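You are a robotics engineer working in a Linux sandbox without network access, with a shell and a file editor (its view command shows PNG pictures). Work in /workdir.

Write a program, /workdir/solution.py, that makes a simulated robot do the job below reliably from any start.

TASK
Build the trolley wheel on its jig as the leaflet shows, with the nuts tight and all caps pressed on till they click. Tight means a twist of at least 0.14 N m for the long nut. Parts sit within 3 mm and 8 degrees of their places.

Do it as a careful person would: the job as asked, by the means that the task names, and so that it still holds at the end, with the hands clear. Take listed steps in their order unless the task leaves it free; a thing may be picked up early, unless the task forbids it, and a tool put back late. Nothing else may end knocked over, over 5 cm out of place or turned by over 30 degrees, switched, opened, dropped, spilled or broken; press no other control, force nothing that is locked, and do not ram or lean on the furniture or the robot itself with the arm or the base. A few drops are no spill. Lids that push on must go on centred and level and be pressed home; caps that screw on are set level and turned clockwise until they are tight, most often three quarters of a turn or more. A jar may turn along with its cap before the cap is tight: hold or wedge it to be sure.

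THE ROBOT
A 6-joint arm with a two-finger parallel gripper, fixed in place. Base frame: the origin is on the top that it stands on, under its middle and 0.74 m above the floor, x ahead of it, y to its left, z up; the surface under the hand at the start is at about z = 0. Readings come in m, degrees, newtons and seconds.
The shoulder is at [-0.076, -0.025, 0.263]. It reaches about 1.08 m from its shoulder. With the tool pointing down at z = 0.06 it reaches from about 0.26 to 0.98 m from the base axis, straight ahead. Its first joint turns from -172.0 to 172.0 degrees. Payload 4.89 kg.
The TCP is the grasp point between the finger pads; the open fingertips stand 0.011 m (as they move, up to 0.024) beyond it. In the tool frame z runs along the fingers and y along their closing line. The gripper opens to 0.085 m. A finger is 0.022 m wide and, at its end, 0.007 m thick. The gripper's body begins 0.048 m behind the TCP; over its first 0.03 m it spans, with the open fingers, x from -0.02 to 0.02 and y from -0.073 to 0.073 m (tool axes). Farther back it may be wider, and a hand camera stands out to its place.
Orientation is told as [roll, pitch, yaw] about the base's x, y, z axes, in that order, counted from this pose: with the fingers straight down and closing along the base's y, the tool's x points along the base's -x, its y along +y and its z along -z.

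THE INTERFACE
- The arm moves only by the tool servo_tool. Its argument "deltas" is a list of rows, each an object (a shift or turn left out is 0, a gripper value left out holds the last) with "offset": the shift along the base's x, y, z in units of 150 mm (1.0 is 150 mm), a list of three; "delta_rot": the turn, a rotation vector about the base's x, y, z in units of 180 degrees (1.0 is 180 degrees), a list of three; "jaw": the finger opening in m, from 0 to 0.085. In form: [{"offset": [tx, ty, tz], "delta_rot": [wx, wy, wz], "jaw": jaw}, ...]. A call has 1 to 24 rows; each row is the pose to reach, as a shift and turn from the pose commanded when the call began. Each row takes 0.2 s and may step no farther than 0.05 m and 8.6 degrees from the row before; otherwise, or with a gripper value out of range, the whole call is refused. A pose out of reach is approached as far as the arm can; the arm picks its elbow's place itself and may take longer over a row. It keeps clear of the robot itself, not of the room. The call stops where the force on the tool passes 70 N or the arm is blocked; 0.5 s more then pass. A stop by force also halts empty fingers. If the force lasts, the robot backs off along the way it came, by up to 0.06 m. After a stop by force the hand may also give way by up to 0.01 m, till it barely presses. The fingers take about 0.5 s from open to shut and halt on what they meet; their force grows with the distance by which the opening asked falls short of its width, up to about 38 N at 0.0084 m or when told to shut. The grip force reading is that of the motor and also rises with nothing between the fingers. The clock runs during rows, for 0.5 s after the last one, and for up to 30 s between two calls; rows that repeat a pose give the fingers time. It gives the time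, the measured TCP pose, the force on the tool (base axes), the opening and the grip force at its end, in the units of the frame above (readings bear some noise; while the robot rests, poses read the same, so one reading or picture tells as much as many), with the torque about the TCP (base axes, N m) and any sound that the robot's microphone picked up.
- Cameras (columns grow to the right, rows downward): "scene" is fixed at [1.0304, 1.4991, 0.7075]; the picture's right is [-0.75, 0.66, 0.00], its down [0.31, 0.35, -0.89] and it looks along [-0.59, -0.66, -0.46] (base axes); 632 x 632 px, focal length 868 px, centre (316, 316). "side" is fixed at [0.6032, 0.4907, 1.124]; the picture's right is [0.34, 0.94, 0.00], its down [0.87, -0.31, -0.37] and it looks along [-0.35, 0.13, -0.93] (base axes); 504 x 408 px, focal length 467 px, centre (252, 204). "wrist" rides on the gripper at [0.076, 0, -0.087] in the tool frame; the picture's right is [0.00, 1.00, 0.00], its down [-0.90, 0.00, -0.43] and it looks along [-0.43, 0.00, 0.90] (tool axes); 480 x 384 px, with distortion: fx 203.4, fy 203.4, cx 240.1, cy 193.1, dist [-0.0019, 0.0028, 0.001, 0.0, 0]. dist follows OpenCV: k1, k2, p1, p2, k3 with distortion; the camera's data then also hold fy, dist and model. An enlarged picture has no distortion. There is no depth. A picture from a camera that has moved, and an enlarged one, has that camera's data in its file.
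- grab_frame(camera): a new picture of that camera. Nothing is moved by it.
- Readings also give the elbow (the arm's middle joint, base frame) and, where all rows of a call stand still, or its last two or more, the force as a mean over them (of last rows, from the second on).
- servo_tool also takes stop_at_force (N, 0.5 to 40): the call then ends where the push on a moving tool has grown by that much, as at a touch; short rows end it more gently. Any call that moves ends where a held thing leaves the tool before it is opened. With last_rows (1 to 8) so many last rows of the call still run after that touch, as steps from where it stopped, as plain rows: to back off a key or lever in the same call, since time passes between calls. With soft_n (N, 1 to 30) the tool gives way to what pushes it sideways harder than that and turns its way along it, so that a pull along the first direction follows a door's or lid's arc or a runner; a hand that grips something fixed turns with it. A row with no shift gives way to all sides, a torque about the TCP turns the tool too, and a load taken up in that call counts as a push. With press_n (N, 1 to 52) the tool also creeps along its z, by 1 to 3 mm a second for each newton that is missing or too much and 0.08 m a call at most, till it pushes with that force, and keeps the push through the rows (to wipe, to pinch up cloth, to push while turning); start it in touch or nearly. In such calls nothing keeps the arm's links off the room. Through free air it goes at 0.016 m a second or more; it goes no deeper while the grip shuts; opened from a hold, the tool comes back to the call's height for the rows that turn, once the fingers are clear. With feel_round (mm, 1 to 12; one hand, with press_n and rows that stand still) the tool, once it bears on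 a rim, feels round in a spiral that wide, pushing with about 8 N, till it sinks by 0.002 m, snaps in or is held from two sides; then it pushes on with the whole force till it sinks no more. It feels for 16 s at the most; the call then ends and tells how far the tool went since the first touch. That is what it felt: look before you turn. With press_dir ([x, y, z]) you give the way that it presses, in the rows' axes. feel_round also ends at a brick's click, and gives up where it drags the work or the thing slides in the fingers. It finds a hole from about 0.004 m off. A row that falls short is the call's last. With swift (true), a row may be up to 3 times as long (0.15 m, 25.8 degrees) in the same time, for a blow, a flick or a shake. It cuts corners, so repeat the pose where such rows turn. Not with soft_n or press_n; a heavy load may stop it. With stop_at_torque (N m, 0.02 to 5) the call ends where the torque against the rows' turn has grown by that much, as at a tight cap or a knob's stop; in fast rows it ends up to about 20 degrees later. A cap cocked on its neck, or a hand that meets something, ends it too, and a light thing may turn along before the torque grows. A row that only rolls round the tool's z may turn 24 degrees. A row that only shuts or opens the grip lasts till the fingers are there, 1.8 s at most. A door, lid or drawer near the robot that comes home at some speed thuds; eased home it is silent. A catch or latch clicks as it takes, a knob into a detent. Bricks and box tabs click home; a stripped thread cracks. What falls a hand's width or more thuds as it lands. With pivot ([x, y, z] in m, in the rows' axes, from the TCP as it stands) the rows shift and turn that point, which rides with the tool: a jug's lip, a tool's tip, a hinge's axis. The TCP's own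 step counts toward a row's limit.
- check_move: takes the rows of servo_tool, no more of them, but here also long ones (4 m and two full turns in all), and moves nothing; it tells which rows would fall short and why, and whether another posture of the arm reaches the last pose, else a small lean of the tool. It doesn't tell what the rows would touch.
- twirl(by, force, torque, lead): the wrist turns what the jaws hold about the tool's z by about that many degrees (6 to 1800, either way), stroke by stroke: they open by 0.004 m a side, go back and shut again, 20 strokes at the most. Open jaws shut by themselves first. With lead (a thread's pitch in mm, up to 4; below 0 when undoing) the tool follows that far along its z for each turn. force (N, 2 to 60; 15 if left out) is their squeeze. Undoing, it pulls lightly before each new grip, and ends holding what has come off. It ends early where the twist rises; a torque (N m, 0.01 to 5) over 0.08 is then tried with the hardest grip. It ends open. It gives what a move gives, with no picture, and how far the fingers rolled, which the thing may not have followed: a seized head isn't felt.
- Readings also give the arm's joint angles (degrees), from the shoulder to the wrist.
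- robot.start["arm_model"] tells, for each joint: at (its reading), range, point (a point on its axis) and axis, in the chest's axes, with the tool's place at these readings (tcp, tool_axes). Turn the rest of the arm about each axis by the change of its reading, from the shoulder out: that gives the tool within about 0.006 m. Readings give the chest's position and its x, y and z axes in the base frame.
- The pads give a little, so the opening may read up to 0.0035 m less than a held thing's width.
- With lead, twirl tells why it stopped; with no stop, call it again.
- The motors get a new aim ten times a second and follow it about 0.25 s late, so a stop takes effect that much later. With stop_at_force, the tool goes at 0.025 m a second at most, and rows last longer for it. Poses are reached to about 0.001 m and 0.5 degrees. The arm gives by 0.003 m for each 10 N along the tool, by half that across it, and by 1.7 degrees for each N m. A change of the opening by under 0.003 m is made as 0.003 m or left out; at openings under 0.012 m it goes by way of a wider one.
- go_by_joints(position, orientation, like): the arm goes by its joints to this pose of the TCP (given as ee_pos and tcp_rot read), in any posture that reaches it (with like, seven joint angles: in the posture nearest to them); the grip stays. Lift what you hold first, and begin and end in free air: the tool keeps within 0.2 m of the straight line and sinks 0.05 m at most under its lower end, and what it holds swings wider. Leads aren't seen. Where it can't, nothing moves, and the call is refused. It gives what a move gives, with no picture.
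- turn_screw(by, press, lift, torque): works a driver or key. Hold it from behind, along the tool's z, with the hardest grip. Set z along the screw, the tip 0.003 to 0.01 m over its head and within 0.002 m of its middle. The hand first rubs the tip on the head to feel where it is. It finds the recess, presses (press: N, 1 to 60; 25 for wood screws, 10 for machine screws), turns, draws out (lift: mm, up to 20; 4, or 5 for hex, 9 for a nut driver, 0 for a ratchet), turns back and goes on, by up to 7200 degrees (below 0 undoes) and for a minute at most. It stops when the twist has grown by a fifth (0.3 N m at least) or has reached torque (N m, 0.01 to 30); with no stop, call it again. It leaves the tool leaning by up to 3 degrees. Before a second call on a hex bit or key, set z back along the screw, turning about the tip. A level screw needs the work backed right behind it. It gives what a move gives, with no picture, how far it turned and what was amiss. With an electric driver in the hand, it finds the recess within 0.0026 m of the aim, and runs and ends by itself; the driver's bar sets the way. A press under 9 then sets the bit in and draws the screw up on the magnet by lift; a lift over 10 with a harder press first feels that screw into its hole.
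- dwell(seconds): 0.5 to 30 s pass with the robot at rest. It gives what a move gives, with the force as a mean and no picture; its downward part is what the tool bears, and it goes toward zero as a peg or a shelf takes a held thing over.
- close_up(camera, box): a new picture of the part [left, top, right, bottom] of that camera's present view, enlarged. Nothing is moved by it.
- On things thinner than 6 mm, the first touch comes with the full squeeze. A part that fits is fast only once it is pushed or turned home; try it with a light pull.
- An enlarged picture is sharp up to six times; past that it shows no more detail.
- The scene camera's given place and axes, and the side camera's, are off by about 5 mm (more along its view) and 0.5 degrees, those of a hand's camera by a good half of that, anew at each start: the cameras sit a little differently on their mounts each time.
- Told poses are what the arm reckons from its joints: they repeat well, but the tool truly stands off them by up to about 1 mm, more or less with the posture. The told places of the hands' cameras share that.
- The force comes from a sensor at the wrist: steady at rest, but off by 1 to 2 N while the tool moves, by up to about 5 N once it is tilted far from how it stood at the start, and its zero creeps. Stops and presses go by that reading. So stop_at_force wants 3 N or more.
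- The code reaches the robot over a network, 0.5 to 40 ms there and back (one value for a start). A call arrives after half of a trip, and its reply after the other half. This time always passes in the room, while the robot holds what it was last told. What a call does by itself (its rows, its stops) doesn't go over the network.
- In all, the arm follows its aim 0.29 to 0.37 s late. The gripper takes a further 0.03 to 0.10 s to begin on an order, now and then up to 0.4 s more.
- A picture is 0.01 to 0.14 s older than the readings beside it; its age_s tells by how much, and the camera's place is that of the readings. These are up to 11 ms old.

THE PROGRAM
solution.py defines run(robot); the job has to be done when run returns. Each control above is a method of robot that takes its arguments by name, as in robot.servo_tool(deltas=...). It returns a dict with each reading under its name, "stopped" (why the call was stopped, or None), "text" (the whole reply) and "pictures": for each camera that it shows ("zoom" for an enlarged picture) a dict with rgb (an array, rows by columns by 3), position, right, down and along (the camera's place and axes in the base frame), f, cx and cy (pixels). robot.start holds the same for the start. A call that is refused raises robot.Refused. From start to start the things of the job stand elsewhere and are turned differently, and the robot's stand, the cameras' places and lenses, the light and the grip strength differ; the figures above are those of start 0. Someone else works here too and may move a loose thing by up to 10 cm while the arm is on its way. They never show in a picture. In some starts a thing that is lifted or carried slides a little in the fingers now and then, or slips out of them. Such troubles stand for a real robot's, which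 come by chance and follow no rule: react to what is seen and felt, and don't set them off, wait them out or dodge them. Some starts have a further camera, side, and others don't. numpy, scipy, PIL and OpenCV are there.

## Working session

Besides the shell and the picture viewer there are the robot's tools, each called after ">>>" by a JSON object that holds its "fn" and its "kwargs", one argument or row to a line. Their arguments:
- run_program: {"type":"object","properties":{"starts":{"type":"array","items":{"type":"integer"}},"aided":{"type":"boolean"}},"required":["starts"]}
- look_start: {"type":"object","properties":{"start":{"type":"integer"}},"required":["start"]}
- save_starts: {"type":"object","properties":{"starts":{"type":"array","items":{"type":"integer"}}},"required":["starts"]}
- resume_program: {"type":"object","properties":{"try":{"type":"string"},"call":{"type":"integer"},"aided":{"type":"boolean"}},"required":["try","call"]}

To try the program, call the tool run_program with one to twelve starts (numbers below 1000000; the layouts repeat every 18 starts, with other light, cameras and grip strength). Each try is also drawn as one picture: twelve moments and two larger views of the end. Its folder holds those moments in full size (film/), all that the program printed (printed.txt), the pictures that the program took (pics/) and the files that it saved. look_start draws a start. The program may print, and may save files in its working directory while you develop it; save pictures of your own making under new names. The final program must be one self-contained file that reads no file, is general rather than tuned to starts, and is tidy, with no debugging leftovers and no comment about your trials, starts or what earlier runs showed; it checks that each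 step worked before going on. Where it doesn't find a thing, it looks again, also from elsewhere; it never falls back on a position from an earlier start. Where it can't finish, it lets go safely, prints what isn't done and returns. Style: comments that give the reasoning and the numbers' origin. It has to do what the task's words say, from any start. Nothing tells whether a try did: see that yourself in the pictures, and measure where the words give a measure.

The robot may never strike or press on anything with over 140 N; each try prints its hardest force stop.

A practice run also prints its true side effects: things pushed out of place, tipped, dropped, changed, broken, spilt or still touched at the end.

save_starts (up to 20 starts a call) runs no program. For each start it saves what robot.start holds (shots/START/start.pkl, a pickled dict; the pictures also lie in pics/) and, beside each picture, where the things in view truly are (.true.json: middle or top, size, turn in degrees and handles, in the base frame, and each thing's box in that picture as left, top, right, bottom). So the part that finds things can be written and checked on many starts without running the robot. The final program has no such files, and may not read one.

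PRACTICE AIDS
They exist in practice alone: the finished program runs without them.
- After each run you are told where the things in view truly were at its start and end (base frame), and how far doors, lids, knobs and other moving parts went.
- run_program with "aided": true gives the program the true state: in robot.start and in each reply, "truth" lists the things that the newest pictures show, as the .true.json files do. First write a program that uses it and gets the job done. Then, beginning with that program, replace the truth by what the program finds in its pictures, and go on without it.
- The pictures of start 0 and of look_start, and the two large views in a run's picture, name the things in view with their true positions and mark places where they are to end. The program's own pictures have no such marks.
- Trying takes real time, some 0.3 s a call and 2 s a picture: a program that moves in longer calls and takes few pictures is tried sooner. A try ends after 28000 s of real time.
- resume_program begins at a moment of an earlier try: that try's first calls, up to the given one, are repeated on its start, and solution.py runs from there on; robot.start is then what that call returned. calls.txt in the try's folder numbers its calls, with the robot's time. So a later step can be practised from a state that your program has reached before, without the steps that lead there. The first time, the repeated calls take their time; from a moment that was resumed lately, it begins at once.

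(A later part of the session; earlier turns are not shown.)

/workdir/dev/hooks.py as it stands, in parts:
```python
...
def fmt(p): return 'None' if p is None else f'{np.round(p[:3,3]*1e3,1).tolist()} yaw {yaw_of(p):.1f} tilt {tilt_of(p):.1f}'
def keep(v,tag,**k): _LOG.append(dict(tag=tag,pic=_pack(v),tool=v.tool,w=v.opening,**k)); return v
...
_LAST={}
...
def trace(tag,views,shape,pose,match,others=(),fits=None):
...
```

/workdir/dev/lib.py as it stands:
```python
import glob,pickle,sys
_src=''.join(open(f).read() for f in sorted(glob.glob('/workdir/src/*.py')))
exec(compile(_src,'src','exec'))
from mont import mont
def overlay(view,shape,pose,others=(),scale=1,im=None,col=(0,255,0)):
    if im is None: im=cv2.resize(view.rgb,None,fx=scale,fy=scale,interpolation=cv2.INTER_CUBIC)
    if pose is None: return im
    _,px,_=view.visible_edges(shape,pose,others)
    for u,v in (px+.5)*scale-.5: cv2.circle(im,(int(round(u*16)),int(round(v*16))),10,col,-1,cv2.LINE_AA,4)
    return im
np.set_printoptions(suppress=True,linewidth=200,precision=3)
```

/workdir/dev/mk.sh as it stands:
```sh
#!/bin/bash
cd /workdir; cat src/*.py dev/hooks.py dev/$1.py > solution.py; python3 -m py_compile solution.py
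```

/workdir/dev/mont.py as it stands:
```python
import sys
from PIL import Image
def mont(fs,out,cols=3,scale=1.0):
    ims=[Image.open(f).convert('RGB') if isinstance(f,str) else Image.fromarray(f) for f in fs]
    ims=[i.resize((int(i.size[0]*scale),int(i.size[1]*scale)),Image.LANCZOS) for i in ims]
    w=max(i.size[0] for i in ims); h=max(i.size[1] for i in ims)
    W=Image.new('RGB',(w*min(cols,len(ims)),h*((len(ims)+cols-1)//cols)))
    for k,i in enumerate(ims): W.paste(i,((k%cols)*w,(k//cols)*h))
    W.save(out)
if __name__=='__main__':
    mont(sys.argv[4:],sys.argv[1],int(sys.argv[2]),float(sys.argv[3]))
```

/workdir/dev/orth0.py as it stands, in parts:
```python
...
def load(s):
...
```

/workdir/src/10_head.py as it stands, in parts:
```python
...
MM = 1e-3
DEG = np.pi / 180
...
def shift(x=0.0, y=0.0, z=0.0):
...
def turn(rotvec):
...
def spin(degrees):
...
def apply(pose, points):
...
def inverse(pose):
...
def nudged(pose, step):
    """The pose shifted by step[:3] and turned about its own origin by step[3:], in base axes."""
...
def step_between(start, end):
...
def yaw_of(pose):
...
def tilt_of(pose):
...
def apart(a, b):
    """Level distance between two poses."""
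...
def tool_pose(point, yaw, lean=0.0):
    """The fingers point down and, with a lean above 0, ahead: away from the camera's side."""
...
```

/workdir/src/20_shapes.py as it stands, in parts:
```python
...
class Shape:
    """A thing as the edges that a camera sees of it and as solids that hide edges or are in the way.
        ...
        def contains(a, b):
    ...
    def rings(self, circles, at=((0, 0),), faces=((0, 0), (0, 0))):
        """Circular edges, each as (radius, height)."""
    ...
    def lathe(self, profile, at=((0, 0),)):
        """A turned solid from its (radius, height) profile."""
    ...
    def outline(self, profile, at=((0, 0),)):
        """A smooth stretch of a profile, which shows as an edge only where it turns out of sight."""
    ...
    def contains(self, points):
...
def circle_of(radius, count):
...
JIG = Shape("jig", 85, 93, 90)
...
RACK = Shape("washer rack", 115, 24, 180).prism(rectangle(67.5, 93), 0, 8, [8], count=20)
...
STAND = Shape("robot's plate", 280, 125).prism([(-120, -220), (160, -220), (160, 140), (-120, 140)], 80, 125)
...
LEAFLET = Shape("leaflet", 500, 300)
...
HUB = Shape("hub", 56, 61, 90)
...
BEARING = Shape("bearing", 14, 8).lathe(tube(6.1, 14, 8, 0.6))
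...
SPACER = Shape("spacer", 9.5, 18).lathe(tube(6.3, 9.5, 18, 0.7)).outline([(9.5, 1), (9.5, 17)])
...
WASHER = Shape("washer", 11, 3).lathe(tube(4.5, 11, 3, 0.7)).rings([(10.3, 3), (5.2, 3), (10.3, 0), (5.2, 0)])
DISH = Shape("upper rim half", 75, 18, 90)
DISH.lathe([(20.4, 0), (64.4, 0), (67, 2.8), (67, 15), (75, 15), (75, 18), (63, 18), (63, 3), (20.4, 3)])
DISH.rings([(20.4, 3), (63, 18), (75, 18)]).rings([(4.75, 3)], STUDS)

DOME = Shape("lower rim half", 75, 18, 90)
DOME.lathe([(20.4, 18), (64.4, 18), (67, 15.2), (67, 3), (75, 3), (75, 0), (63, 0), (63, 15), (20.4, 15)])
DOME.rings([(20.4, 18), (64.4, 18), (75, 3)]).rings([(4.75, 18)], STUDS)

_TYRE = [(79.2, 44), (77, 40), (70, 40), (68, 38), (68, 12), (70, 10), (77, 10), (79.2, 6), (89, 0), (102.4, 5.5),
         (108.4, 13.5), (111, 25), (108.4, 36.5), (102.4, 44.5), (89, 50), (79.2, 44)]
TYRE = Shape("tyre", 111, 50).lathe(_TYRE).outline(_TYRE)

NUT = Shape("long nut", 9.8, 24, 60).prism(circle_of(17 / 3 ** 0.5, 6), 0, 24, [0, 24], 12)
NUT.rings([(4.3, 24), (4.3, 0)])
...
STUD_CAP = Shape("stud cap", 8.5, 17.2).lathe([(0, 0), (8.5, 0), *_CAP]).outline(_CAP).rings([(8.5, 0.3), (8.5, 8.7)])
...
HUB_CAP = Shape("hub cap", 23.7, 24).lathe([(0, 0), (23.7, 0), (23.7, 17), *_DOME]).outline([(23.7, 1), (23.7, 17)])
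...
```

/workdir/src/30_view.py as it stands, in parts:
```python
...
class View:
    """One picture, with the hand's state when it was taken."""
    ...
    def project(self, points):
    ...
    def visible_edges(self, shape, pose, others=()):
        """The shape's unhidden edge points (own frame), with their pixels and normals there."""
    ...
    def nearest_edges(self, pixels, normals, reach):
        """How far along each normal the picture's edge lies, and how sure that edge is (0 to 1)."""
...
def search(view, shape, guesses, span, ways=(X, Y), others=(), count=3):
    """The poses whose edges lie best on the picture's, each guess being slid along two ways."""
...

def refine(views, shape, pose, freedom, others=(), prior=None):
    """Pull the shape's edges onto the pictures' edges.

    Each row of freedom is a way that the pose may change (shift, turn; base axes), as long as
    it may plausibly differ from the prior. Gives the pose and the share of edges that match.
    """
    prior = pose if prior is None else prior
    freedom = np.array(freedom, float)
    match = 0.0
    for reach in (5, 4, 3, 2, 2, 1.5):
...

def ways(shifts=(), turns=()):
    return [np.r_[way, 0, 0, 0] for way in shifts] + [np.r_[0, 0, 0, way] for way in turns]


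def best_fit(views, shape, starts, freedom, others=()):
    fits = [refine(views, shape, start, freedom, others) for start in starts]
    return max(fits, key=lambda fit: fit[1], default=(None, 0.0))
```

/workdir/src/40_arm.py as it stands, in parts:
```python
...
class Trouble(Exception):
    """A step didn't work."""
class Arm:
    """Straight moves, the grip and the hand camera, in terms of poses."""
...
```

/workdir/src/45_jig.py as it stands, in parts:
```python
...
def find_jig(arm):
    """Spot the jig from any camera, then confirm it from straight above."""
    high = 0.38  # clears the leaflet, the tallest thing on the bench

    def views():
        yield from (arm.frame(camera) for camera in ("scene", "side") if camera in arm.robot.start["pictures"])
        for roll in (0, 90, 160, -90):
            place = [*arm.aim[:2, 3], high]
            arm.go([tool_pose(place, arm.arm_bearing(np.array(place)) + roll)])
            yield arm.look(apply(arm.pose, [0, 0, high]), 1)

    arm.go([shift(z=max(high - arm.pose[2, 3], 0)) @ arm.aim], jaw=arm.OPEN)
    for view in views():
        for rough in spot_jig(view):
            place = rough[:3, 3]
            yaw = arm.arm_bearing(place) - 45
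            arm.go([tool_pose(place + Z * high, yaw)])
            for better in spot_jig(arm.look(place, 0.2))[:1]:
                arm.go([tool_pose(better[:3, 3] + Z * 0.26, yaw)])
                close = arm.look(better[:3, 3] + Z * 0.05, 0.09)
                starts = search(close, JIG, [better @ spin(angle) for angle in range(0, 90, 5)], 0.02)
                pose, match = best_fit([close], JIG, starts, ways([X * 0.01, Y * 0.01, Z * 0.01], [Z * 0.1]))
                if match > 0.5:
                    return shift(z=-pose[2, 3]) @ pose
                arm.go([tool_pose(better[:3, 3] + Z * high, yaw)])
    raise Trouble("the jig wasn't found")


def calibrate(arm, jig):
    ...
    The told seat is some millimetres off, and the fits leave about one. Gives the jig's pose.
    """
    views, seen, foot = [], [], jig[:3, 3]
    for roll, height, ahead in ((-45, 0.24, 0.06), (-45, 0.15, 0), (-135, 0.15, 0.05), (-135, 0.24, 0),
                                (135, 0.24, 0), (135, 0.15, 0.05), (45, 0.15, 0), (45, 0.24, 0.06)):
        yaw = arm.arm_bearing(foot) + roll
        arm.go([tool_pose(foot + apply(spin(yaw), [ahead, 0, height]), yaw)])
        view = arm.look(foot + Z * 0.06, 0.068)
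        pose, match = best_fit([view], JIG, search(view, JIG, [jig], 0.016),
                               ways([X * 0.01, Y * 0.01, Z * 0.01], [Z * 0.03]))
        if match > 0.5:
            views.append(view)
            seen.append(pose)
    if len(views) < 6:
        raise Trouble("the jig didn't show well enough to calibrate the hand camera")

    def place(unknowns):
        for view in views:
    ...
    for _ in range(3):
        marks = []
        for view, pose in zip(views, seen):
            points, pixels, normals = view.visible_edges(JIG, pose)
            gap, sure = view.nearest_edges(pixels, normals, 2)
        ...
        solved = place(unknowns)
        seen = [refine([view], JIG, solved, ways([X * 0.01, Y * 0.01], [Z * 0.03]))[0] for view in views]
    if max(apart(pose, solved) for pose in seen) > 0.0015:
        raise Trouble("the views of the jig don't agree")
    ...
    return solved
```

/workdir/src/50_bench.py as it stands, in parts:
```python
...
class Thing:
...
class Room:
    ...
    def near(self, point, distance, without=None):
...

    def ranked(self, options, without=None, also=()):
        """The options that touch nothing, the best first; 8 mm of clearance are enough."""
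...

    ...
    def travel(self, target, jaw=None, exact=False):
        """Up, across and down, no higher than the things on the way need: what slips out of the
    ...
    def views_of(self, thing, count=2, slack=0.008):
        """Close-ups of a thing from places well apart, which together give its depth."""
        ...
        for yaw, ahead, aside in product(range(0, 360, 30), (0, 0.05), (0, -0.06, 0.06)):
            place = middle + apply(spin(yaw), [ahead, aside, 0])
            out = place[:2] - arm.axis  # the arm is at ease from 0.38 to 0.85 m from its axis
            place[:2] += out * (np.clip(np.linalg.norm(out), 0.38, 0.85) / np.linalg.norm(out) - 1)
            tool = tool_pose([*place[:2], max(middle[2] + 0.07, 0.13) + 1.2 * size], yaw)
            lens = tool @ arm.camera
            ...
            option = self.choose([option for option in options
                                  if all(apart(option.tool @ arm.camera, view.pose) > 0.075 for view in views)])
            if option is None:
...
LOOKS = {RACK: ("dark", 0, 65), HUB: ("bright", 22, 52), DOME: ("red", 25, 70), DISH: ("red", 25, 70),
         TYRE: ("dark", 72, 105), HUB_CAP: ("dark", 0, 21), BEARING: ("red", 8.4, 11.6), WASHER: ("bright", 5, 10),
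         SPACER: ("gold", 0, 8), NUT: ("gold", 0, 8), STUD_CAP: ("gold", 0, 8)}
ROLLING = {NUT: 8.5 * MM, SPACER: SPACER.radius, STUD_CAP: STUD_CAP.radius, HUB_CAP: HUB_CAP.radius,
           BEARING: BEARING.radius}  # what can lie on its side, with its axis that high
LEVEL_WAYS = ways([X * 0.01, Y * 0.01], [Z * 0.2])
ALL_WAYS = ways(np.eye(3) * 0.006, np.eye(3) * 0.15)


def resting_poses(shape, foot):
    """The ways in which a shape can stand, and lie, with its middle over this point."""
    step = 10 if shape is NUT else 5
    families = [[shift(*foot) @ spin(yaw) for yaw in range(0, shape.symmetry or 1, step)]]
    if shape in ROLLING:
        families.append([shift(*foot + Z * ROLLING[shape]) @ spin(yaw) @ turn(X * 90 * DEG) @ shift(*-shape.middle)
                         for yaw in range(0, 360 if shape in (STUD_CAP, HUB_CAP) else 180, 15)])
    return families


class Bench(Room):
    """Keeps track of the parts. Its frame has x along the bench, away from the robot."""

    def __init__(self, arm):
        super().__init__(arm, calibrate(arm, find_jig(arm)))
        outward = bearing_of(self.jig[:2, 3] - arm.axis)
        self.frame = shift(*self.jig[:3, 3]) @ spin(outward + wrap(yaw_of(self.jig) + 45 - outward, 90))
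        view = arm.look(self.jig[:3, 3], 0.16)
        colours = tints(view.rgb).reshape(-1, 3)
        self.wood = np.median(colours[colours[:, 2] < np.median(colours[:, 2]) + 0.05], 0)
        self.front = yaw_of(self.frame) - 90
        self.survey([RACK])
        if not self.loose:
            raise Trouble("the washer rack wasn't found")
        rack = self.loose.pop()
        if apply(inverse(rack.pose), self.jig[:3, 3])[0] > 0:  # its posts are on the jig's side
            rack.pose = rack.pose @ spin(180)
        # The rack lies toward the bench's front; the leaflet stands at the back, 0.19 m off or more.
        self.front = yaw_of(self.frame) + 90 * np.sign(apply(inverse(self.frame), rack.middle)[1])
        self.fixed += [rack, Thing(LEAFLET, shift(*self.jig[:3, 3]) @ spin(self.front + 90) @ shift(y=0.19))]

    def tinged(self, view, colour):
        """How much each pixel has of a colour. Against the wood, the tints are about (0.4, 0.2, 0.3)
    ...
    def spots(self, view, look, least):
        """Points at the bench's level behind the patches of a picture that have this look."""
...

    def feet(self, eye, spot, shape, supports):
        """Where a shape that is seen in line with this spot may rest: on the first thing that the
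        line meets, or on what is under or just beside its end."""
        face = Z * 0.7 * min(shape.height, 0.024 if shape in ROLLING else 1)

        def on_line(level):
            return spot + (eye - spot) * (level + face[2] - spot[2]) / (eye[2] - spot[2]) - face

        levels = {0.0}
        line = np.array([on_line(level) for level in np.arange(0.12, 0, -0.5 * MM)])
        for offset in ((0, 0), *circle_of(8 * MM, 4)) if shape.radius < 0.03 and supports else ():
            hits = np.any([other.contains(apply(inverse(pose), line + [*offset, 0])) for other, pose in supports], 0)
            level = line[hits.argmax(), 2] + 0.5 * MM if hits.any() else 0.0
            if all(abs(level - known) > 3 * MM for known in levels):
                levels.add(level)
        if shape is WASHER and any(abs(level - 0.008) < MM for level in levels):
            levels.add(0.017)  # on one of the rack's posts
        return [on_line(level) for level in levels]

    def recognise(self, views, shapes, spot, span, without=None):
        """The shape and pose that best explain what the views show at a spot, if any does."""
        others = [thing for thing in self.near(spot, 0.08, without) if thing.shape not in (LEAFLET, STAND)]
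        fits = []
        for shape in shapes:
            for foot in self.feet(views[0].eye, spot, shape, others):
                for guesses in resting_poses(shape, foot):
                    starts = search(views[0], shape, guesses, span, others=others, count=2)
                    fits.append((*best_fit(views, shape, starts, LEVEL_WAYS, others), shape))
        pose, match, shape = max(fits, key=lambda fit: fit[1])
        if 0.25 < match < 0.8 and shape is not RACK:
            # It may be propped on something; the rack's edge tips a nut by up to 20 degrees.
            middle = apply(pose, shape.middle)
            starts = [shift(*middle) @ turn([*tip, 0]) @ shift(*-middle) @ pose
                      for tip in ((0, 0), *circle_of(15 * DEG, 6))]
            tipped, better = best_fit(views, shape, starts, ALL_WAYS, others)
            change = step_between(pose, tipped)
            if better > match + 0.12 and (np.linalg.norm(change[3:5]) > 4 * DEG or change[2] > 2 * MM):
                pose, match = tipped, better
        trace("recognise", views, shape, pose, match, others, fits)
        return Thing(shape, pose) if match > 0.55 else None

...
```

View /workdir/tmp/a.png

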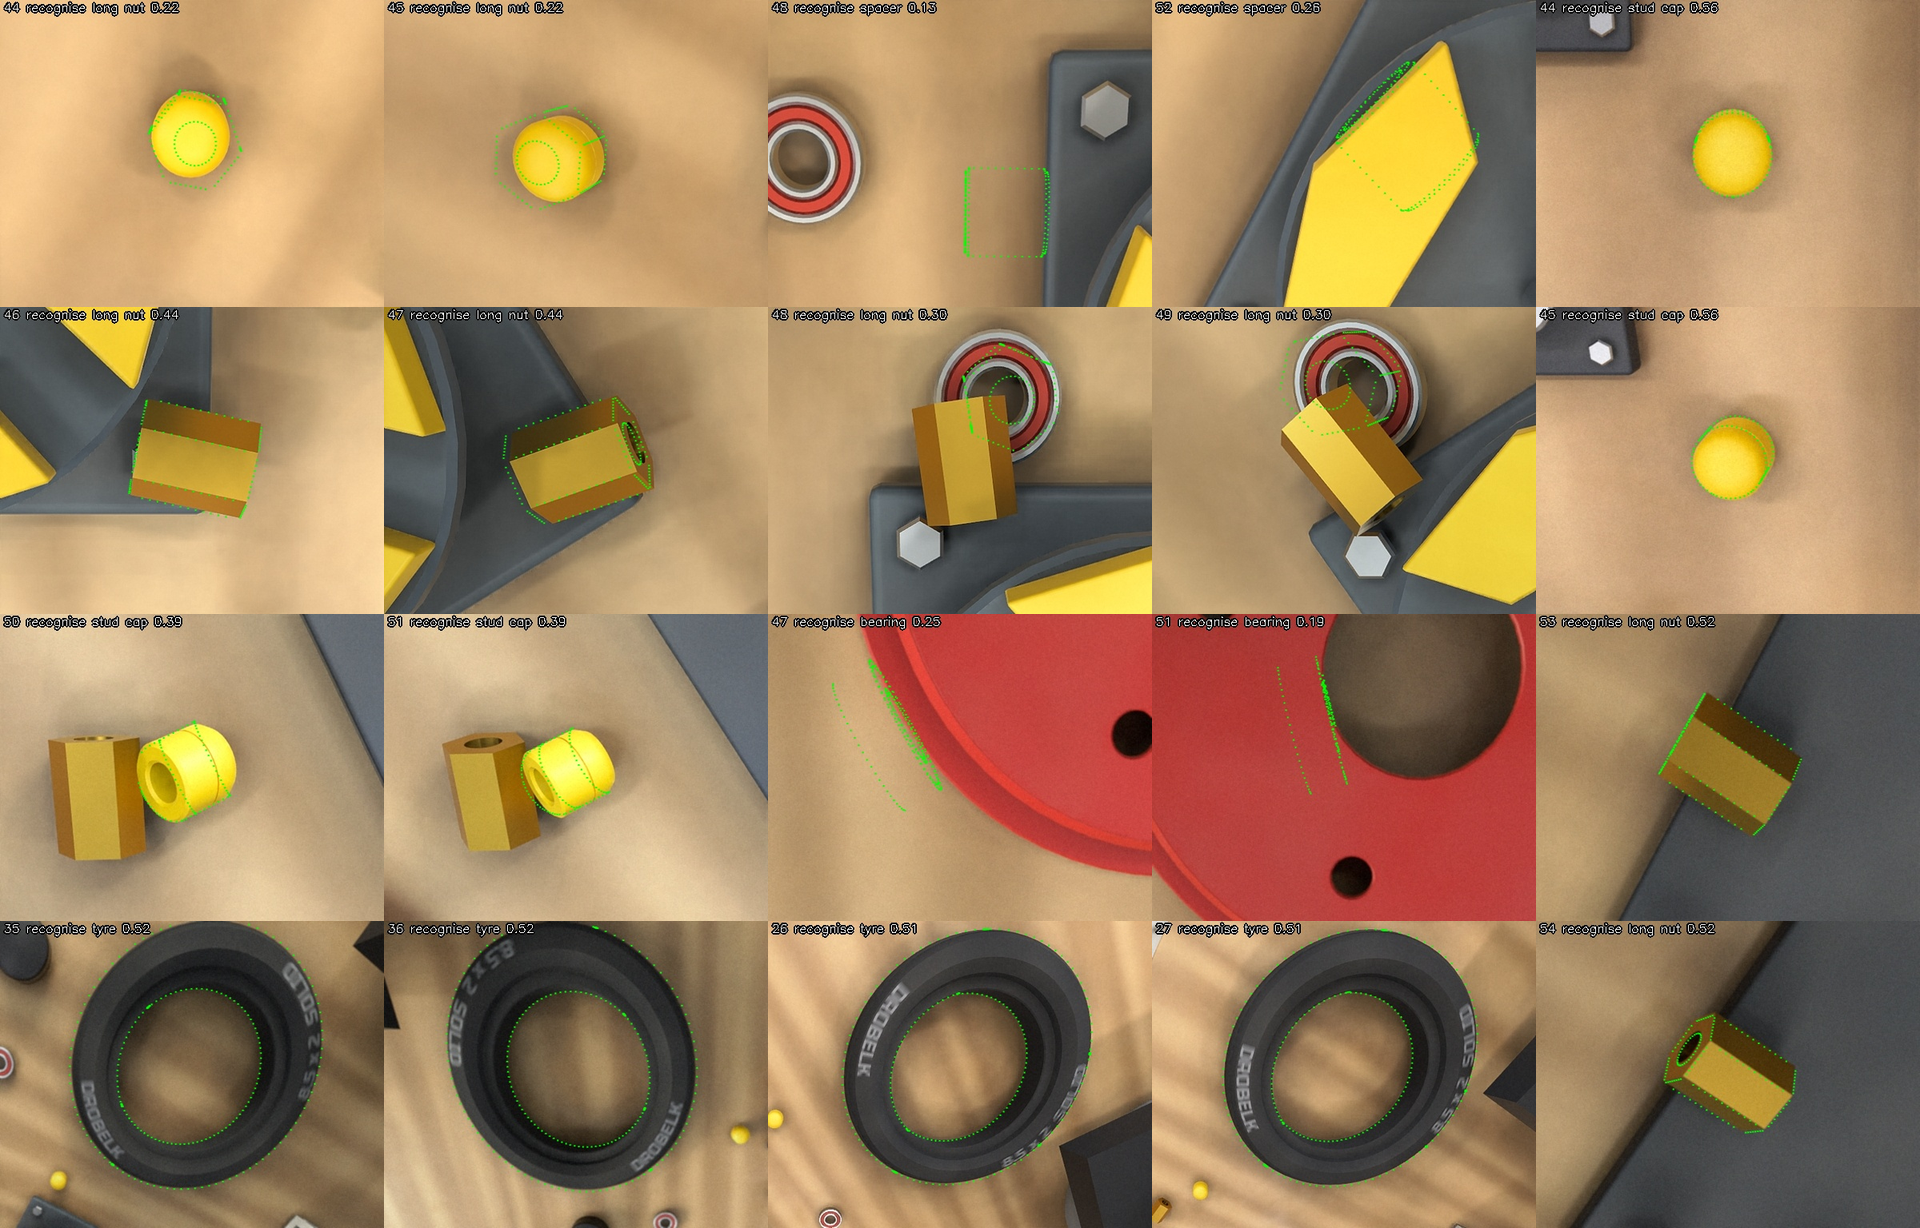

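```bash
cd /workdir && grep -h -n "twirl" dev/exp1[2-5].py | cut -c1-220 | head -5; python3 - <<'EOF'
s=open('src/30_view.py').read()
s=s.replace('def refine(views, shape, pose, freedom, others=(), prior=None):','def refine(view, shape, pose, freedom, others=(), reaches=(5, 4, 3, 2, 2, 1.5)):')
a=s.index('    """Pull the shape'); b=s.index('def ways(')
s=s[:a]+'''    """Pull the shape's edges onto the picture's edges, from so many pixels away.

    Each row of freedom is a way that the pose may change (shift, turn; base axes), as long as
    it plausibly does. Gives the pose and the share of edges that match.
    """
    freedom, strayed = np.array(freedom, float), np.zeros(len(freedom))
    for reach in reaches:
        points, pixels, normals = view.visible_edges(shape, pose, others)
        if len(points) < 20:
            return pose, 0.0
        gap, sure = view.nearest_edges(pixels, normals, reach)
        moves = [view.project(apply(nudged(pose, way * 1e-3), points)) - pixels for way in freedom]
        slope = np.stack([(move * normals).sum(1) * 1e3 for move in moves], 1)
        # An edge is good to half a pixel; neighbours share their errors, so ten count as one.
        weight = 0.1 * sure / (1 + (gap / (0.35 * reach)) ** 2) / 0.5 ** 2
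        step = np.linalg.solve(slope.T @ (slope * weight[:, None]) + np.eye(len(freedom)),
                               slope.T @ (gap * weight) - strayed)
        pose, strayed = nudged(pose, step @ freedom), strayed + step
    return pose, float(np.mean(np.minimum(2 * sure, 1) * (np.abs(gap) < 1.2)))


'''+s[b:]
a=s.index('def best_fit(')
s=s[:a]+'''LEVEL_WAYS = ways([X * 0.01, Y * 0.01], [Z * 0.2])
ALL_WAYS = ways(np.eye(3) * 0.01, np.eye(3) * 0.2)


def best_fit(view, shape, guesses, span, freedom, others=(), slides=(X, Y)):
    fits = [refine(view, shape, start, freedom, others) for start in search(view, shape, guesses, span, slides, others)]
    return max(fits, key=lambda fit: fit[1], default=(guesses[0], 0.0))


def askew_fit(view, shape, middle, span, others, most):
    """The best fit among all attitudes that are tilted by up to so many degrees."""
    guesses = [shift(*middle) @ spin(way) @ turn(X * tilt * DEG) @ spin(roll) @ shift(*-shape.middle)
               for tilt in range(0, most + 1, 15) for roll in ((0, 30) if shape is NUT else (0,))
               for way in np.linspace(0, 360, int(24 * np.sin(tilt * DEG)) + 1, endpoint=False)]
    fits = [(guesses[0], 0.0)]
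    for start in search(view, shape, guesses, span, others=others, count=8):
        rough, _ = refine(view, shape, start, ALL_WAYS, others, (14, 11, 8, 6, 4))
        rolls = [rough @ spin(roll) for roll in range(0, shape.symmetry or 1, 5)]
        fits.append(best_fit(view, shape, rolls, 0.002, ALL_WAYS, others))
    return max(fits, key=lambda fit: fit[1])


def triangulate(views, shape, pose, others=()):
    """A pose from the first view, put right in depth by the second. Gives it and its match there."""
    sight = apply(pose, shape.middle) - views[0].eye
    sight /= np.linalg.norm(sight)
    aside = np.cross(sight, views[1].eye - views[0].eye)
    second, match = best_fit(views[1], shape, [pose], 0.01, ALL_WAYS, others, (sight, 0.25 * aside / np.linalg.norm(aside)))
    rays = [apply(fit, shape.middle) - view.eye for fit, view in zip((pose, second), views)]
    first, other = np.linalg.lstsq(np.c_[rays[0], -rays[1]], views[1].eye - views[0].eye, rcond=None)[0]
    middle = (views[0].eye + first * rays[0] + views[1].eye + other * rays[1]) / 2
    pose = nudged(pose, step_between(pose, second) / 2)
    return shift(*middle - apply(pose, shape.middle)) @ pose, match


'''
open('src/30_view.py','w').write(s)

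s=open('src/45_jig.py').read()
s=s.replace('''                starts = search(close, JIG, [better @ spin(angle) for angle in range(0, 90, 5)], 0.02)
                pose, match = best_fit([close], JIG, starts, ways([X * 0.01, Y * 0.01, Z * 0.01], [Z * 0.1]))
''','''                pose, match = best_fit(close, JIG, [better @ spin(angle) for angle in range(0, 90, 5)], 0.02,
                                       ways(np.eye(3) * 0.01, [Z * 0.1]))
''').replace('''best_fit([view], JIG, search(view, JIG, [jig], 0.016),
                               ways([X * 0.01, Y * 0.01, Z * 0.01], [Z * 0.03]))''','''best_fit(view, JIG, [jig], 0.016, ways(np.eye(3) * 0.01, [Z * 0.03]))''').replace('refine([view], JIG','refine(view, JIG')
open('src/45_jig.py','w').write(s)

s=open('src/50_bench.py').read()
a=s.index('ROLLING = {'); b=s.index('def resting_poses')
s=s[:a]+'''# What comes to rest on its side, with its axis that high.
ROLLING = {NUT: 8.5 * MM, SPACER: SPACER.radius, STUD_CAP: STUD_CAP.radius}
# How far each shape may be tilted before it looks the same again, or at all.
TILTS = {NUT: 90, SPACER: 90, BEARING: 90, WASHER: 60, STUD_CAP: 135, HUB_CAP: 90, HUB: 30, DOME: 30, DISH: 30, TYRE: 30}


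'''+s[b:]
s=s.replace('360 if shape in (STUD_CAP, HUB_CAP) else 180','360 if shape is STUD_CAP else 180')
s=s.replace('> 0.075 for view in views','> 0.095 for view in views')
a=s.index('    def feet(')
s=s[:a]+'''    def feet(self, eye, spot, shape, supports):
        """Where a shape that is seen in line with this spot may rest: on the bench, or on the first
        thing that this line or one just beside it meets."""
        face = Z * 0.7 * shape.height

        def on_line(level):
            return spot + (eye - spot) * (level + face[2] - spot[2]) / (eye[2] - spot[2]) - face

        levels = [0.0]
        line = np.array([on_line(level) for level in np.arange(0.12, 0, -0.5 * MM)])
        for offset in ((0, 0), *circle_of(8 * MM, 4)) if shape.radius < 0.03 and supports else ():
            hits = np.any([other.contains(apply(inverse(pose), line + [*offset, 0])) for other, pose in supports], 0)
            level = line[hits.argmax(), 2] + 0.5 * MM if hits.any() else 0.0
            if all(abs(level - known) > 3 * MM for known in levels):
                levels.append(level)
        if shape is WASHER and any(abs(level - 0.008) < MM for level in levels):
            levels.append(0.017)  # on one of the rack's posts
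        return [on_line(level) for level in levels]

    def screens(self, point, without=None):
        """The things that may hide or bear something at this point."""
        return [thing for thing in self.near(point, 0.06, without) if thing.shape not in (LEAFLET, STAND)]

    def resting_fit(self, view, shapes, spot, span, others):
        """The pose, match and shape that best explain a spot as something that rests flat."""
        return max(((*best_fit(view, shape, guesses, span, LEVEL_WAYS, others), shape) for shape in shapes
                    for foot in self.feet(view.eye, spot, shape, others) for guesses in resting_poses(shape, foot)),
                   key=lambda fit: fit[1])

    def inspect(self, thing, shapes):
        """What is at this thing's place, measured from close by; None if it is none of the shapes."""
        span = 0.012
        views = self.views_of(thing, slack=span)
        others, eye = self.screens(thing.middle, thing), views[0].eye
        face = thing.middle + Z * 0.2 * thing.shape.height
        spot = eye + (face - eye) * (0.015 - eye[2]) / (face[2] - eye[2])
        flat, match, shape = self.resting_fit(views[0], shapes, spot, span, others)
        second, again = best_fit(views[1], shape, [flat], 0.003, LEVEL_WAYS, others)
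        pose, match = nudged(flat, step_between(flat, second) / 2), (match + again) / 2 * (apart(flat, second) < 0.0025)
        if match < 0.8:
            for other in shapes:
                askew, first = askew_fit(views[0], other, thing.middle, span, others, TILTS[other])
                askew, again = triangulate(views, other, askew, others)
                # Its freedom alone gains a little, even for something that does rest flat.
                if (first + again) / 2 > match + 0.1 and (match < 0.5 or other is not shape
                                                          or np.abs(askew - flat)[2].max() > 0.06):
                    pose, match, shape = askew, (first + again) / 2, other
        trace("inspect", views, shape, pose, match, others)
        return Thing(shape, pose) if match > 0.55 else None

    def known(self, point, eye, colour):
        """Whether a known thing of this colour stands in line with the point."""
        sight = (point - eye) / np.linalg.norm(point - eye)
        return any(np.linalg.norm(np.cross(thing.middle - eye, sight)) < 0.9 * thing.shape.size
                   for thing in self.loose + self.built if LOOKS[thing.shape][0] == colour)

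    def add(self, found):
        if found and not any(np.linalg.norm(found.middle - thing.middle) < min(found.shape.radius, thing.shape.radius)
                             for thing in self.loose + self.built if LOOKS[thing.shape] == LOOKS[found.shape]):
            self.loose.append(found)

    def scan(self, view, wanted, least):
        """Add the wanted things that this picture leads to. Gives the spots that stay unexplained."""
        doubts = []
        for look in sorted({LOOKS[shape] for shape in wanted}, key=lambda look: -look[2]):
            shapes = [shape for shape in LOOKS if LOOKS[shape] == look]
            size = shapes[0].size
            for spot in self.spots(view, look, least):
                if set(self.missing(wanted)) & set(shapes) and not self.known(spot, view.eye, look[0]):
                    span = 0.008 + 0.25 * size
                    close, others = self.arm.look(spot, 1.2 * size + span), self.screens(spot)
                    pose, match, shape = self.resting_fit(close, shapes, spot, span, others)
                    trace("scan", [close], shape, pose, match, others)
                    # Wrong shapes match up to 0.65 where they are small and 0.35 where they are large.
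                    if match > (0.72 if size < 0.02 else 0.55):
                        self.add(Thing(shape, pose))
                    else:
                        foot = max(self.feet(view.eye, spot, shape, others)[:2], key=lambda foot: foot[2])
                        doubts.append((match, Thing(shape, shift(*foot)), shapes, view.eye))
        return doubts

    def missing(self, wanted):
        left = list(wanted)
        for thing in self.loose:
            if thing.shape in left:
                left.remove(thing.shape)
        return left

    def survey(self, wanted):
        """Forget the loose things and find them anew, looking across the bench from either side;
        a second round looks from other places and follows fainter leads."""
        self.loose = []
        for least, stops in ((0.35, ((0.1, 1), (0.3, 1), (-0.1, 1), (-0.1, -1), (0.1, -1), (0.3, -1))),
                             (0.12, ((0.2, -1), (0, -1), (0, 1), (0.2, 1), (0.4, 1)))):
            doubts, visited = [], []
            for along, side in stops:
                if self.missing(wanted):
                    place = self.at_ease(apply(self.frame, [along, -0.04 * side, 0.24]))
                    tool = tool_pose(place, yaw_of(self.frame) + 90 * side)
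                    self.travel(tool, self.arm.OPEN)
                    doubts += self.scan(self.arm.look(apply(tool, [0.02, 0, 0.24]), 0.22), wanted, least)
            for _, thing, shapes, eye in sorted(doubts, key=lambda doubt: -doubt[0]):
                if (set(self.missing(wanted)) & set(shapes) and RACK not in shapes and len(visited) < 8
                        and not self.known(thing.middle, eye, LOOKS[thing.shape][0])
                        and all(apart(thing.pose, pose) > 0.012 for pose in visited)):
                    visited.append(thing.pose)
                    self.add(self.inspect(thing, shapes))

    def pin_down(self, thing):
        found = self.inspect(thing, [thing.shape])
        if found is None:
            raise Trouble(f"the {thing.shape.name} isn't where it was")
        thing.pose = found.pose


'''
s=s.replace('''            place = middle + apply(spin(yaw), [ahead, aside, 0])
            out = place[:2] - arm.axis  # the arm is at ease from 0.38 to 0.85 m from its axis
            place[:2] += out * (np.clip(np.linalg.norm(out), 0.38, 0.85) / np.linalg.norm(out) - 1)
''','''            place = self.at_ease(middle + apply(spin(yaw), [ahead, aside, 0]))
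''').replace('''    def ranked(''','''    def at_ease(self, point):
        """The nearest place where the upright hand has room in height: 0.38 to 0.85 m from the axis."""
        out = point[:2] - self.arm.axis
        return np.r_[self.arm.axis + out * np.clip(np.linalg.norm(out), 0.38, 0.85) / np.linalg.norm(out), point[2]]

    def ranked(''')
open('src/50_bench.py','w').write(s)
EOF
cat > dev/exp17.py <<'EOF'
def run(robot):
    a=Arm(robot); b=Bench(a)
    wanted=[HUB,BEARING,BEARING,SPACER,DOME,TYRE,DISH,HUB_CAP]+[WASHER,NUT,STUD_CAP]*4
    b.survey(wanted)
    print('missing',[s.name for s in b.missing(wanted)],len(b.loose),_N[0],'t',round(time.process_time()))
    for t in sorted(b.loose,key=lambda t:t.middle[0]+t.middle[1]):
        if t.shape is WASHER and t.middle[0]<0.3: continue
        if t.shape in (TYRE,HUB,DOME,DISH,HUB_CAP):
            for v in b.views_of(t): keep(v,t.shape.name,pose=t.pose,mount=a.mount)
        old=t.pose
        try: b.pin_down(t)
        except Trouble as e: print(_LAST,e); continue
        d=np.linalg.norm(apply(old,t.shape.middle)-t.middle)*1e3
        if t.shape is not TYRE and (_LAST['match']<0.72 or d>2.5 or 1<tilt_of(t.pose)<89 or tilt_of(t.pose)>91): print(_LAST['n'],t.shape.name,fmt(t.pose),'m%.2f d%.1f'%(_LAST['match'],d))
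    pickle.dump(_LOG,open('log.pkl','wb'))
EOF
dev/mk.sh exp17
```

```text
7:        r=a.call('twirl',by=by,lead=1.25,torque=0.22,force=15); print({k:v for k,v in r.items() if k not in skip}); print(r['text'][-300:].replace('\n',' | '))
```

>>> {"fn": "run_program", "kwargs": {
  "starts": [0,2,4,5,13,16,17,11]
}}

```text
start 0: the program ran to its end; ended at 304 s after 233 calls; force stops 0; side effects: none; picture: runs/026_start0/film.png
truly, at the start (base frame, m): 
truly, at the end (base frame, m): 
missing [] 20 41 t 28

start 2: the program ran to its end; ended at 355 s after 245 calls; force stops 0; side effects: none; picture: runs/026_start2/film.png
truly, at the start (base frame, m): 
truly, at the end (base frame, m): 
missing [] 20 36 t 44
56 long nut [463.4, -44.2, 17.2] yaw -0.7 tilt 94.8 m0.90 d1.7
62 washer [652.9, -170.0, 17.0] yaw 0.0 tilt 0.0 m0.99 d3.1
66 washer [652.5, -121.9, 17.0] yaw 0.1 tilt 0.0 m0.99 d4.7

start 4: the program ran to its end; ended at 279 s after 207 calls; force stops 0; side effects: none; picture: runs/026_start4/film.png
truly, at the start (base frame, m): 
truly, at the end (base frame, m): 
missing [] 20 27 t 21
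{'match': np.float64(0.5378726720809937), 'n': 27} the tyre isn't where it was

start 5: the program ran to its end; ended at 293 s after 221 calls; force stops 0; side effects: none; picture: runs/026_start5/film.png
truly, at the start (base frame, m): 
truly, at the end (base frame, m): 
missing [] 20 25 t 25
{'match': np.float64(0.5472814738750458), 'n': 25} the tyre isn't where it was
53 stud cap [318.3, 808.9, 14.0] yaw -196.7 tilt 124.7 m0.81 d1.1

start 13: the program ran to its end; ended at 322 s after 245 calls; force stops 0; side effects: none; picture: runs/026_start13/film.png
truly, at the start (base frame, m): 
truly, at the end (base frame, m): 
missing [] 20 43 t 30
{'match': np.float64(0.5152680277824402), 'n': 43} the tyre isn't where it was
57 lower rim half [1.9, 859.5, 0.0] yaw 70.9 tilt 0.0 m0.69 d0.8

start 16: the program ran to its end; ended at 313 s after 233 calls; force stops 0; side effects: none; picture: runs/026_start16/film.png
truly, at the start (base frame, m): 
truly, at the end (base frame, m): 
missing [] 20 30 t 31
52 lower rim half [61.8, 894.5, 0.0] yaw 63.8 tilt 0.0 m0.85 d2.9
62 upper rim half [299.8, 955.2, 0.0] yaw 31.5 tilt 0.0 m0.70 d0.6

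start 17: the program ran to its end; ended at 316 s after 238 calls; force stops 0; side effects: none; picture: runs/026_start17/film.png
truly, at the start (base frame, m): 
truly, at the end (base frame, m): 
missing [] 20 39 t 28

start 11: the program ran to its end; ended at 272 s after 215 calls; force stops 0; side effects: none; picture: runs/026_start11/film.png
truly, at the start (base frame, m): 
truly, at the end (base frame, m): 
missing [] 20 31 t 22
59 washer [319.6, 653.3, 17.0] yaw 0.0 tilt 0.0 m1.00 d2.5
```

```bash
cd /workdir && cat > dev/resid.py <<'EOF'
from lib import *
import collections
S={s.name:s for s in (TYRE,HUB,DOME,DISH,HUB_CAP)}
acc=collections.defaultdict(list); M=collections.defaultdict(list); ims=[]
for f in sorted(glob.glob('runs/026_start*/log.pkl')):
    for d in pickle.load(open(f,'rb')):
        sh=S[d['tag']]; v=View(d['pic'],d['tool'],d['w'],d['mount'])
        p,m=best_fit(v,sh,[shift(z=-d['pose'][2,3])@d['pose']],0.004,LEVEL_WAYS); M[sh.name].append(round(m,2))
        pts,px,n=v.visible_edges(sh,p); gap,sure=v.nearest_edges(px,n,5)
        r=np.hypot(pts[:,0],pts[:,1]); out=pts*[1,1,0]/r[:,None]
        mv=((v.project(apply(p,pts+out*1e-3))-px)*n).sum(1)
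        for ri,zi,g,s_,k in zip(r,pts[:,2],gap,sure,mv):
            if sh in (HUB,DOME,DISH) and 38<ri*1e3<50: continue
            if abs(k)>0.3: acc[sh.name,round(ri*1e3,1),round(zi*1e3,1)].append((g/k,s_))
        if sh is TYRE and len(ims)<2: ims.append(overlay(v,sh,p,scale=2))
for k,a in sorted(acc.items()):
    a=np.array(a)
    if len(a)>60: g=a[a[:,1]>0.3,0]; print(k,len(a),'sure %.2f'%np.median(a[:,1]),'dr',np.percentile(g,[20,50,80]).round(2) if len(g) else None)
for k in M: print(k,M[k])
mont(ims,'tmp/a.png',2,1)
EOF
python3 dev/resid.py
```

```text
('hub', np.float64(15.4), np.float64(40.0)) 992 sure 0.92 dr [-0.13 -0.03  0.02]
('hub', np.float64(18.8), np.float64(40.0)) 1104 sure 0.90 dr [-0.17 -0.08 -0.03]
('hub', np.float64(55.4), np.float64(17.6)) 1447 sure 0.92 dr [-0.18 -0.04  0.14]
('hub cap', np.float64(22.4), np.float64(20.2)) 1200 sure 0.81 dr [0.03 0.08 0.17]
('hub cap', np.float64(23.7), np.float64(0.3)) 353 sure 0.86 dr [-0.11  0.05  0.1 ]
('hub cap', np.float64(23.7), np.float64(17.0)) 1130 sure 0.90 dr [0.01 0.08 0.17]
('lower rim half', np.float64(20.4), np.float64(18.0)) 1152 sure 0.87 dr [-0.21 -0.02  0.13]
('lower rim half', np.float64(64.4), np.float64(18.0)) 1536 sure 0.76 dr [-0.17  0.    0.26]
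('lower rim half', np.float64(75.0), np.float64(3.0)) 1492 sure 0.87 dr [-0.51 -0.3  -0.12]
('tyre', np.float64(68.0), np.float64(12.0)) 1159 sure 0.79 dr [-0.83 -0.48 -0.16]
('tyre', np.float64(68.0), np.float64(38.0)) 360 sure 0.73 dr [-0.62 -0.29  0.  ]
('tyre', np.float64(108.4), np.float64(36.5)) 819 sure 0.88 dr [-1.47 -1.14 -0.76]
('tyre', np.float64(111.0), np.float64(25.0)) 542 sure 0.88 dr [-1.53 -1.   -0.63]
('upper rim half', np.float64(20.4), np.float64(3.0)) 1152 sure 0.84 dr [-0.38 -0.04  0.14]
('upper rim half', np.float64(63.0), np.float64(18.0)) 1536 sure 0.85 dr [-1.05 -0.54 -0.16]
('upper rim half', np.float64(75.0), np.float64(18.0)) 1502 sure 0.83 dr [-0.7  -0.25  0.04]
tyre [0.65, 0.52, 0.73, 0.68, 0.52, 0.55, 0.58, 0.6, 0.6, 0.63, 0.56, 0.57, 0.56, 0.52, 0.57, 0.58]
hub cap [1.0, 0.95, 0.72, 0.77, 0.94, 0.91, 0.95, 0.9, 0.96, 0.91, 0.96, 0.89, 0.87, 0.93, 1.0, 0.89]
hub [0.98, 0.93, 1.0, 0.97, 0.87, 0.85, 0.94, 0.81, 1.0, 0.94, 1.0, 0.97, 0.97, 0.92, 0.96, 0.93]
lower rim half [0.96, 0.81, 0.99, 0.98, 0.68, 0.66, 0.85, 0.9, 0.98, 0.96, 1.0, 0.96, 0.96, 0.94, 0.75, 0.84]
upper rim half [0.79, 0.72, 0.9, 0.91, 0.75, 0.72, 0.74, 0.71, 0.78, 0.78, 0.88, 0.89, 0.84, 0.87, 0.77, 0.75]
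```

View /workdir/tmp/a.png

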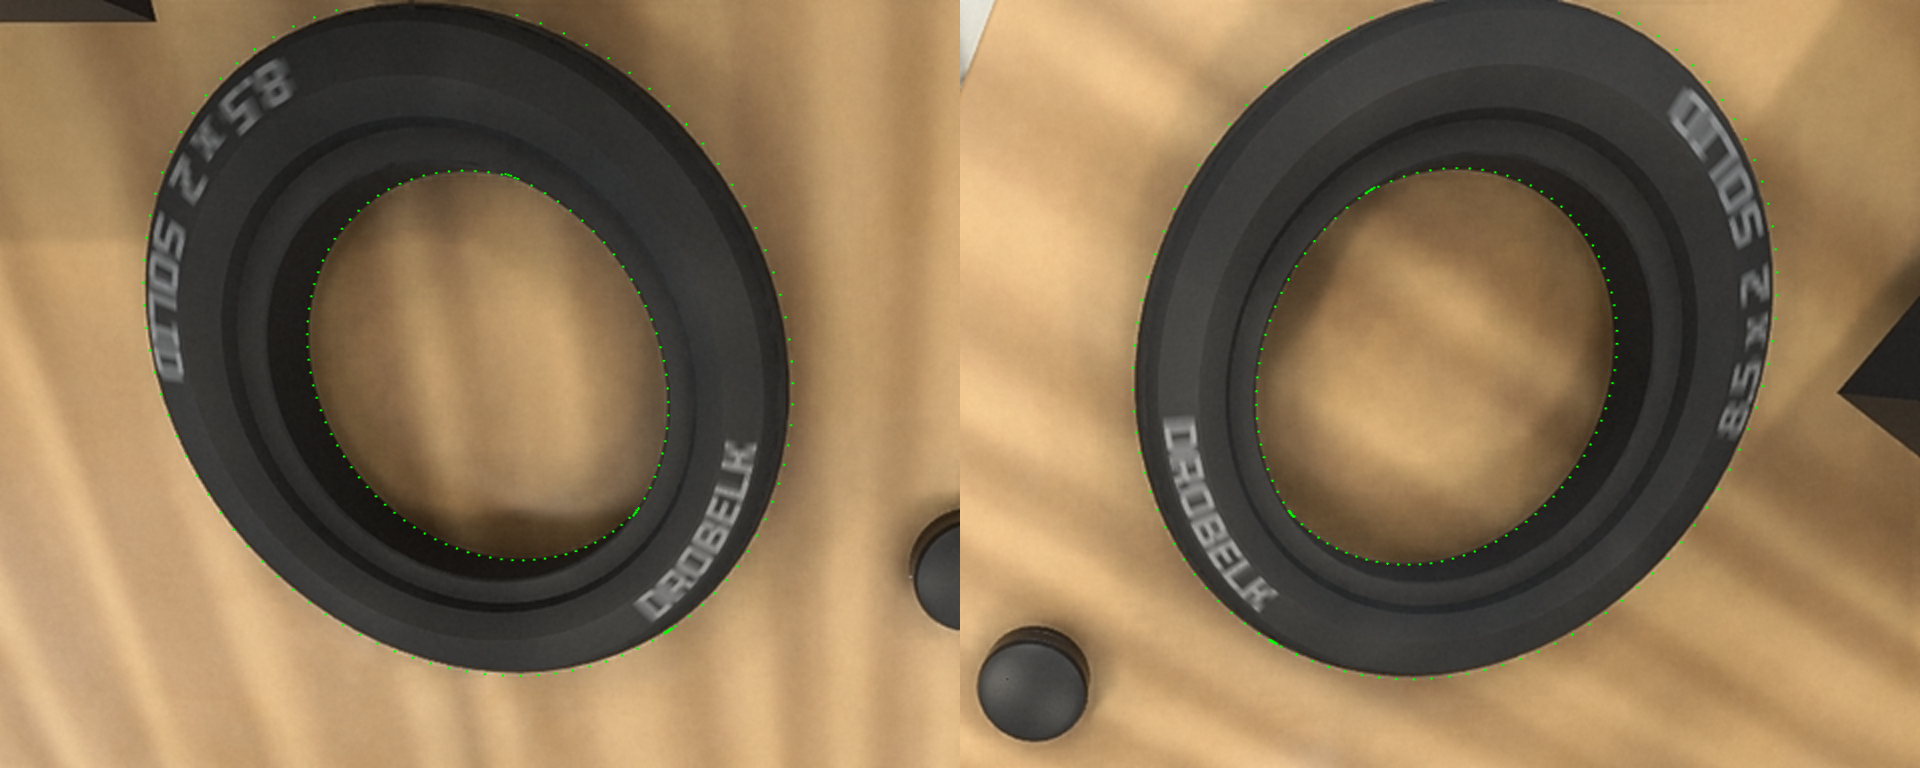

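```bash
cd /workdir && python3 - <<'EOF'
s=open('src/20_shapes.py').read()
a=s.index('_TYRE = ['); b=s.index('NUT = Shape')
s=s[:a]+'''_TYRE = [(78.5, 44), (76.3, 40), (69.5, 40), (67.5, 38), (67.5, 12), (69.5, 10), (76.3, 10), (78.5, 6), (88.5, 0),
         (101.5, 5.5), (107.2, 13.5), (110, 25), (107.2, 36.5), (101.5, 44.5), (88.5, 50), (78.5, 44)]
TYRE = Shape("tyre", 110, 50).lathe(_TYRE).outline(_TYRE).rings([(76.3, 40), (78.5, 44), (67.5, 38)])

'''+s[b:]
s=s.replace('DISH.rings([(20.4, 3), (63, 18), (75, 18)])','DISH.rings([(20.4, 3), (62.5, 18), (74.7, 18)])').replace('(64.4, 18), (75, 3)])','(64.4, 18), (74.7, 3)])').replace('(75, 18), (63, 18), (63, 3), (20.4, 3)','(75, 18), (62.5, 18), (62.5, 3), (20.4, 3)')
open('src/20_shapes.py','w').write(s)
EOF
python3 dev/resid.py | grep -v "hub" | sed 's/np.float64//g'
```

```text
('lower rim half', (20.4), (18.0)) 1152 sure 0.87 dr [-0.22 -0.02  0.13]
('lower rim half', (64.4), (18.0)) 1536 sure 0.76 dr [-0.19 -0.01  0.27]
('lower rim half', (74.7), (3.0)) 1494 sure 0.87 dr [-0.19 -0.01  0.16]
('tyre', (67.5), (12.0)) 1156 sure 0.78 dr [-0.23 -0.01  0.15]
('tyre', (67.5), (38.0)) 1902 sure 0.69 dr [0.02 0.3  0.7 ]
('tyre', (76.3), (40.0)) 1536 sure 0.50 dr [-0.15  0.15  0.4 ]
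('tyre', (78.5), (44.0)) 1536 sure 0.60 dr [0.22 0.38 0.51]
('tyre', (101.5), (44.5)) 74 sure 0.84 dr [0.3  0.48 0.72]
('tyre', (107.2), (36.5)) 787 sure 0.88 dr [-0.17  0.02  0.25]
('tyre', (110.0), (25.0)) 572 sure 0.88 dr [-0.26 -0.09  0.11]
('upper rim half', (20.4), (3.0)) 1152 sure 0.85 dr [-0.48 -0.17  0.19]
('upper rim half', (62.5), (18.0)) 1536 sure 0.85 dr [-0.38 -0.1   0.16]
('upper rim half', (74.7), (18.0)) 1508 sure 0.83 dr [-0.27  0.02  0.21]
tyre [0.88, 0.96, 0.87, 0.87, 0.75, 0.66, 0.94, 0.87, 0.93, 0.95, 0.83, 0.86, 0.88, 0.87, 0.79, 0.8]
lower rim half [0.95, 0.88, 0.99, 0.97, 0.74, 0.73, 0.9, 0.9, 0.98, 0.94, 1.0, 0.96, 0.95, 0.95, 0.84, 0.88]
upper rim half [0.9, 0.88, 0.85, 0.82, 0.94, 0.9, 0.89, 0.9, 0.92, 0.93, 0.96, 0.89, 0.96, 0.94, 0.93, 0.9]
```

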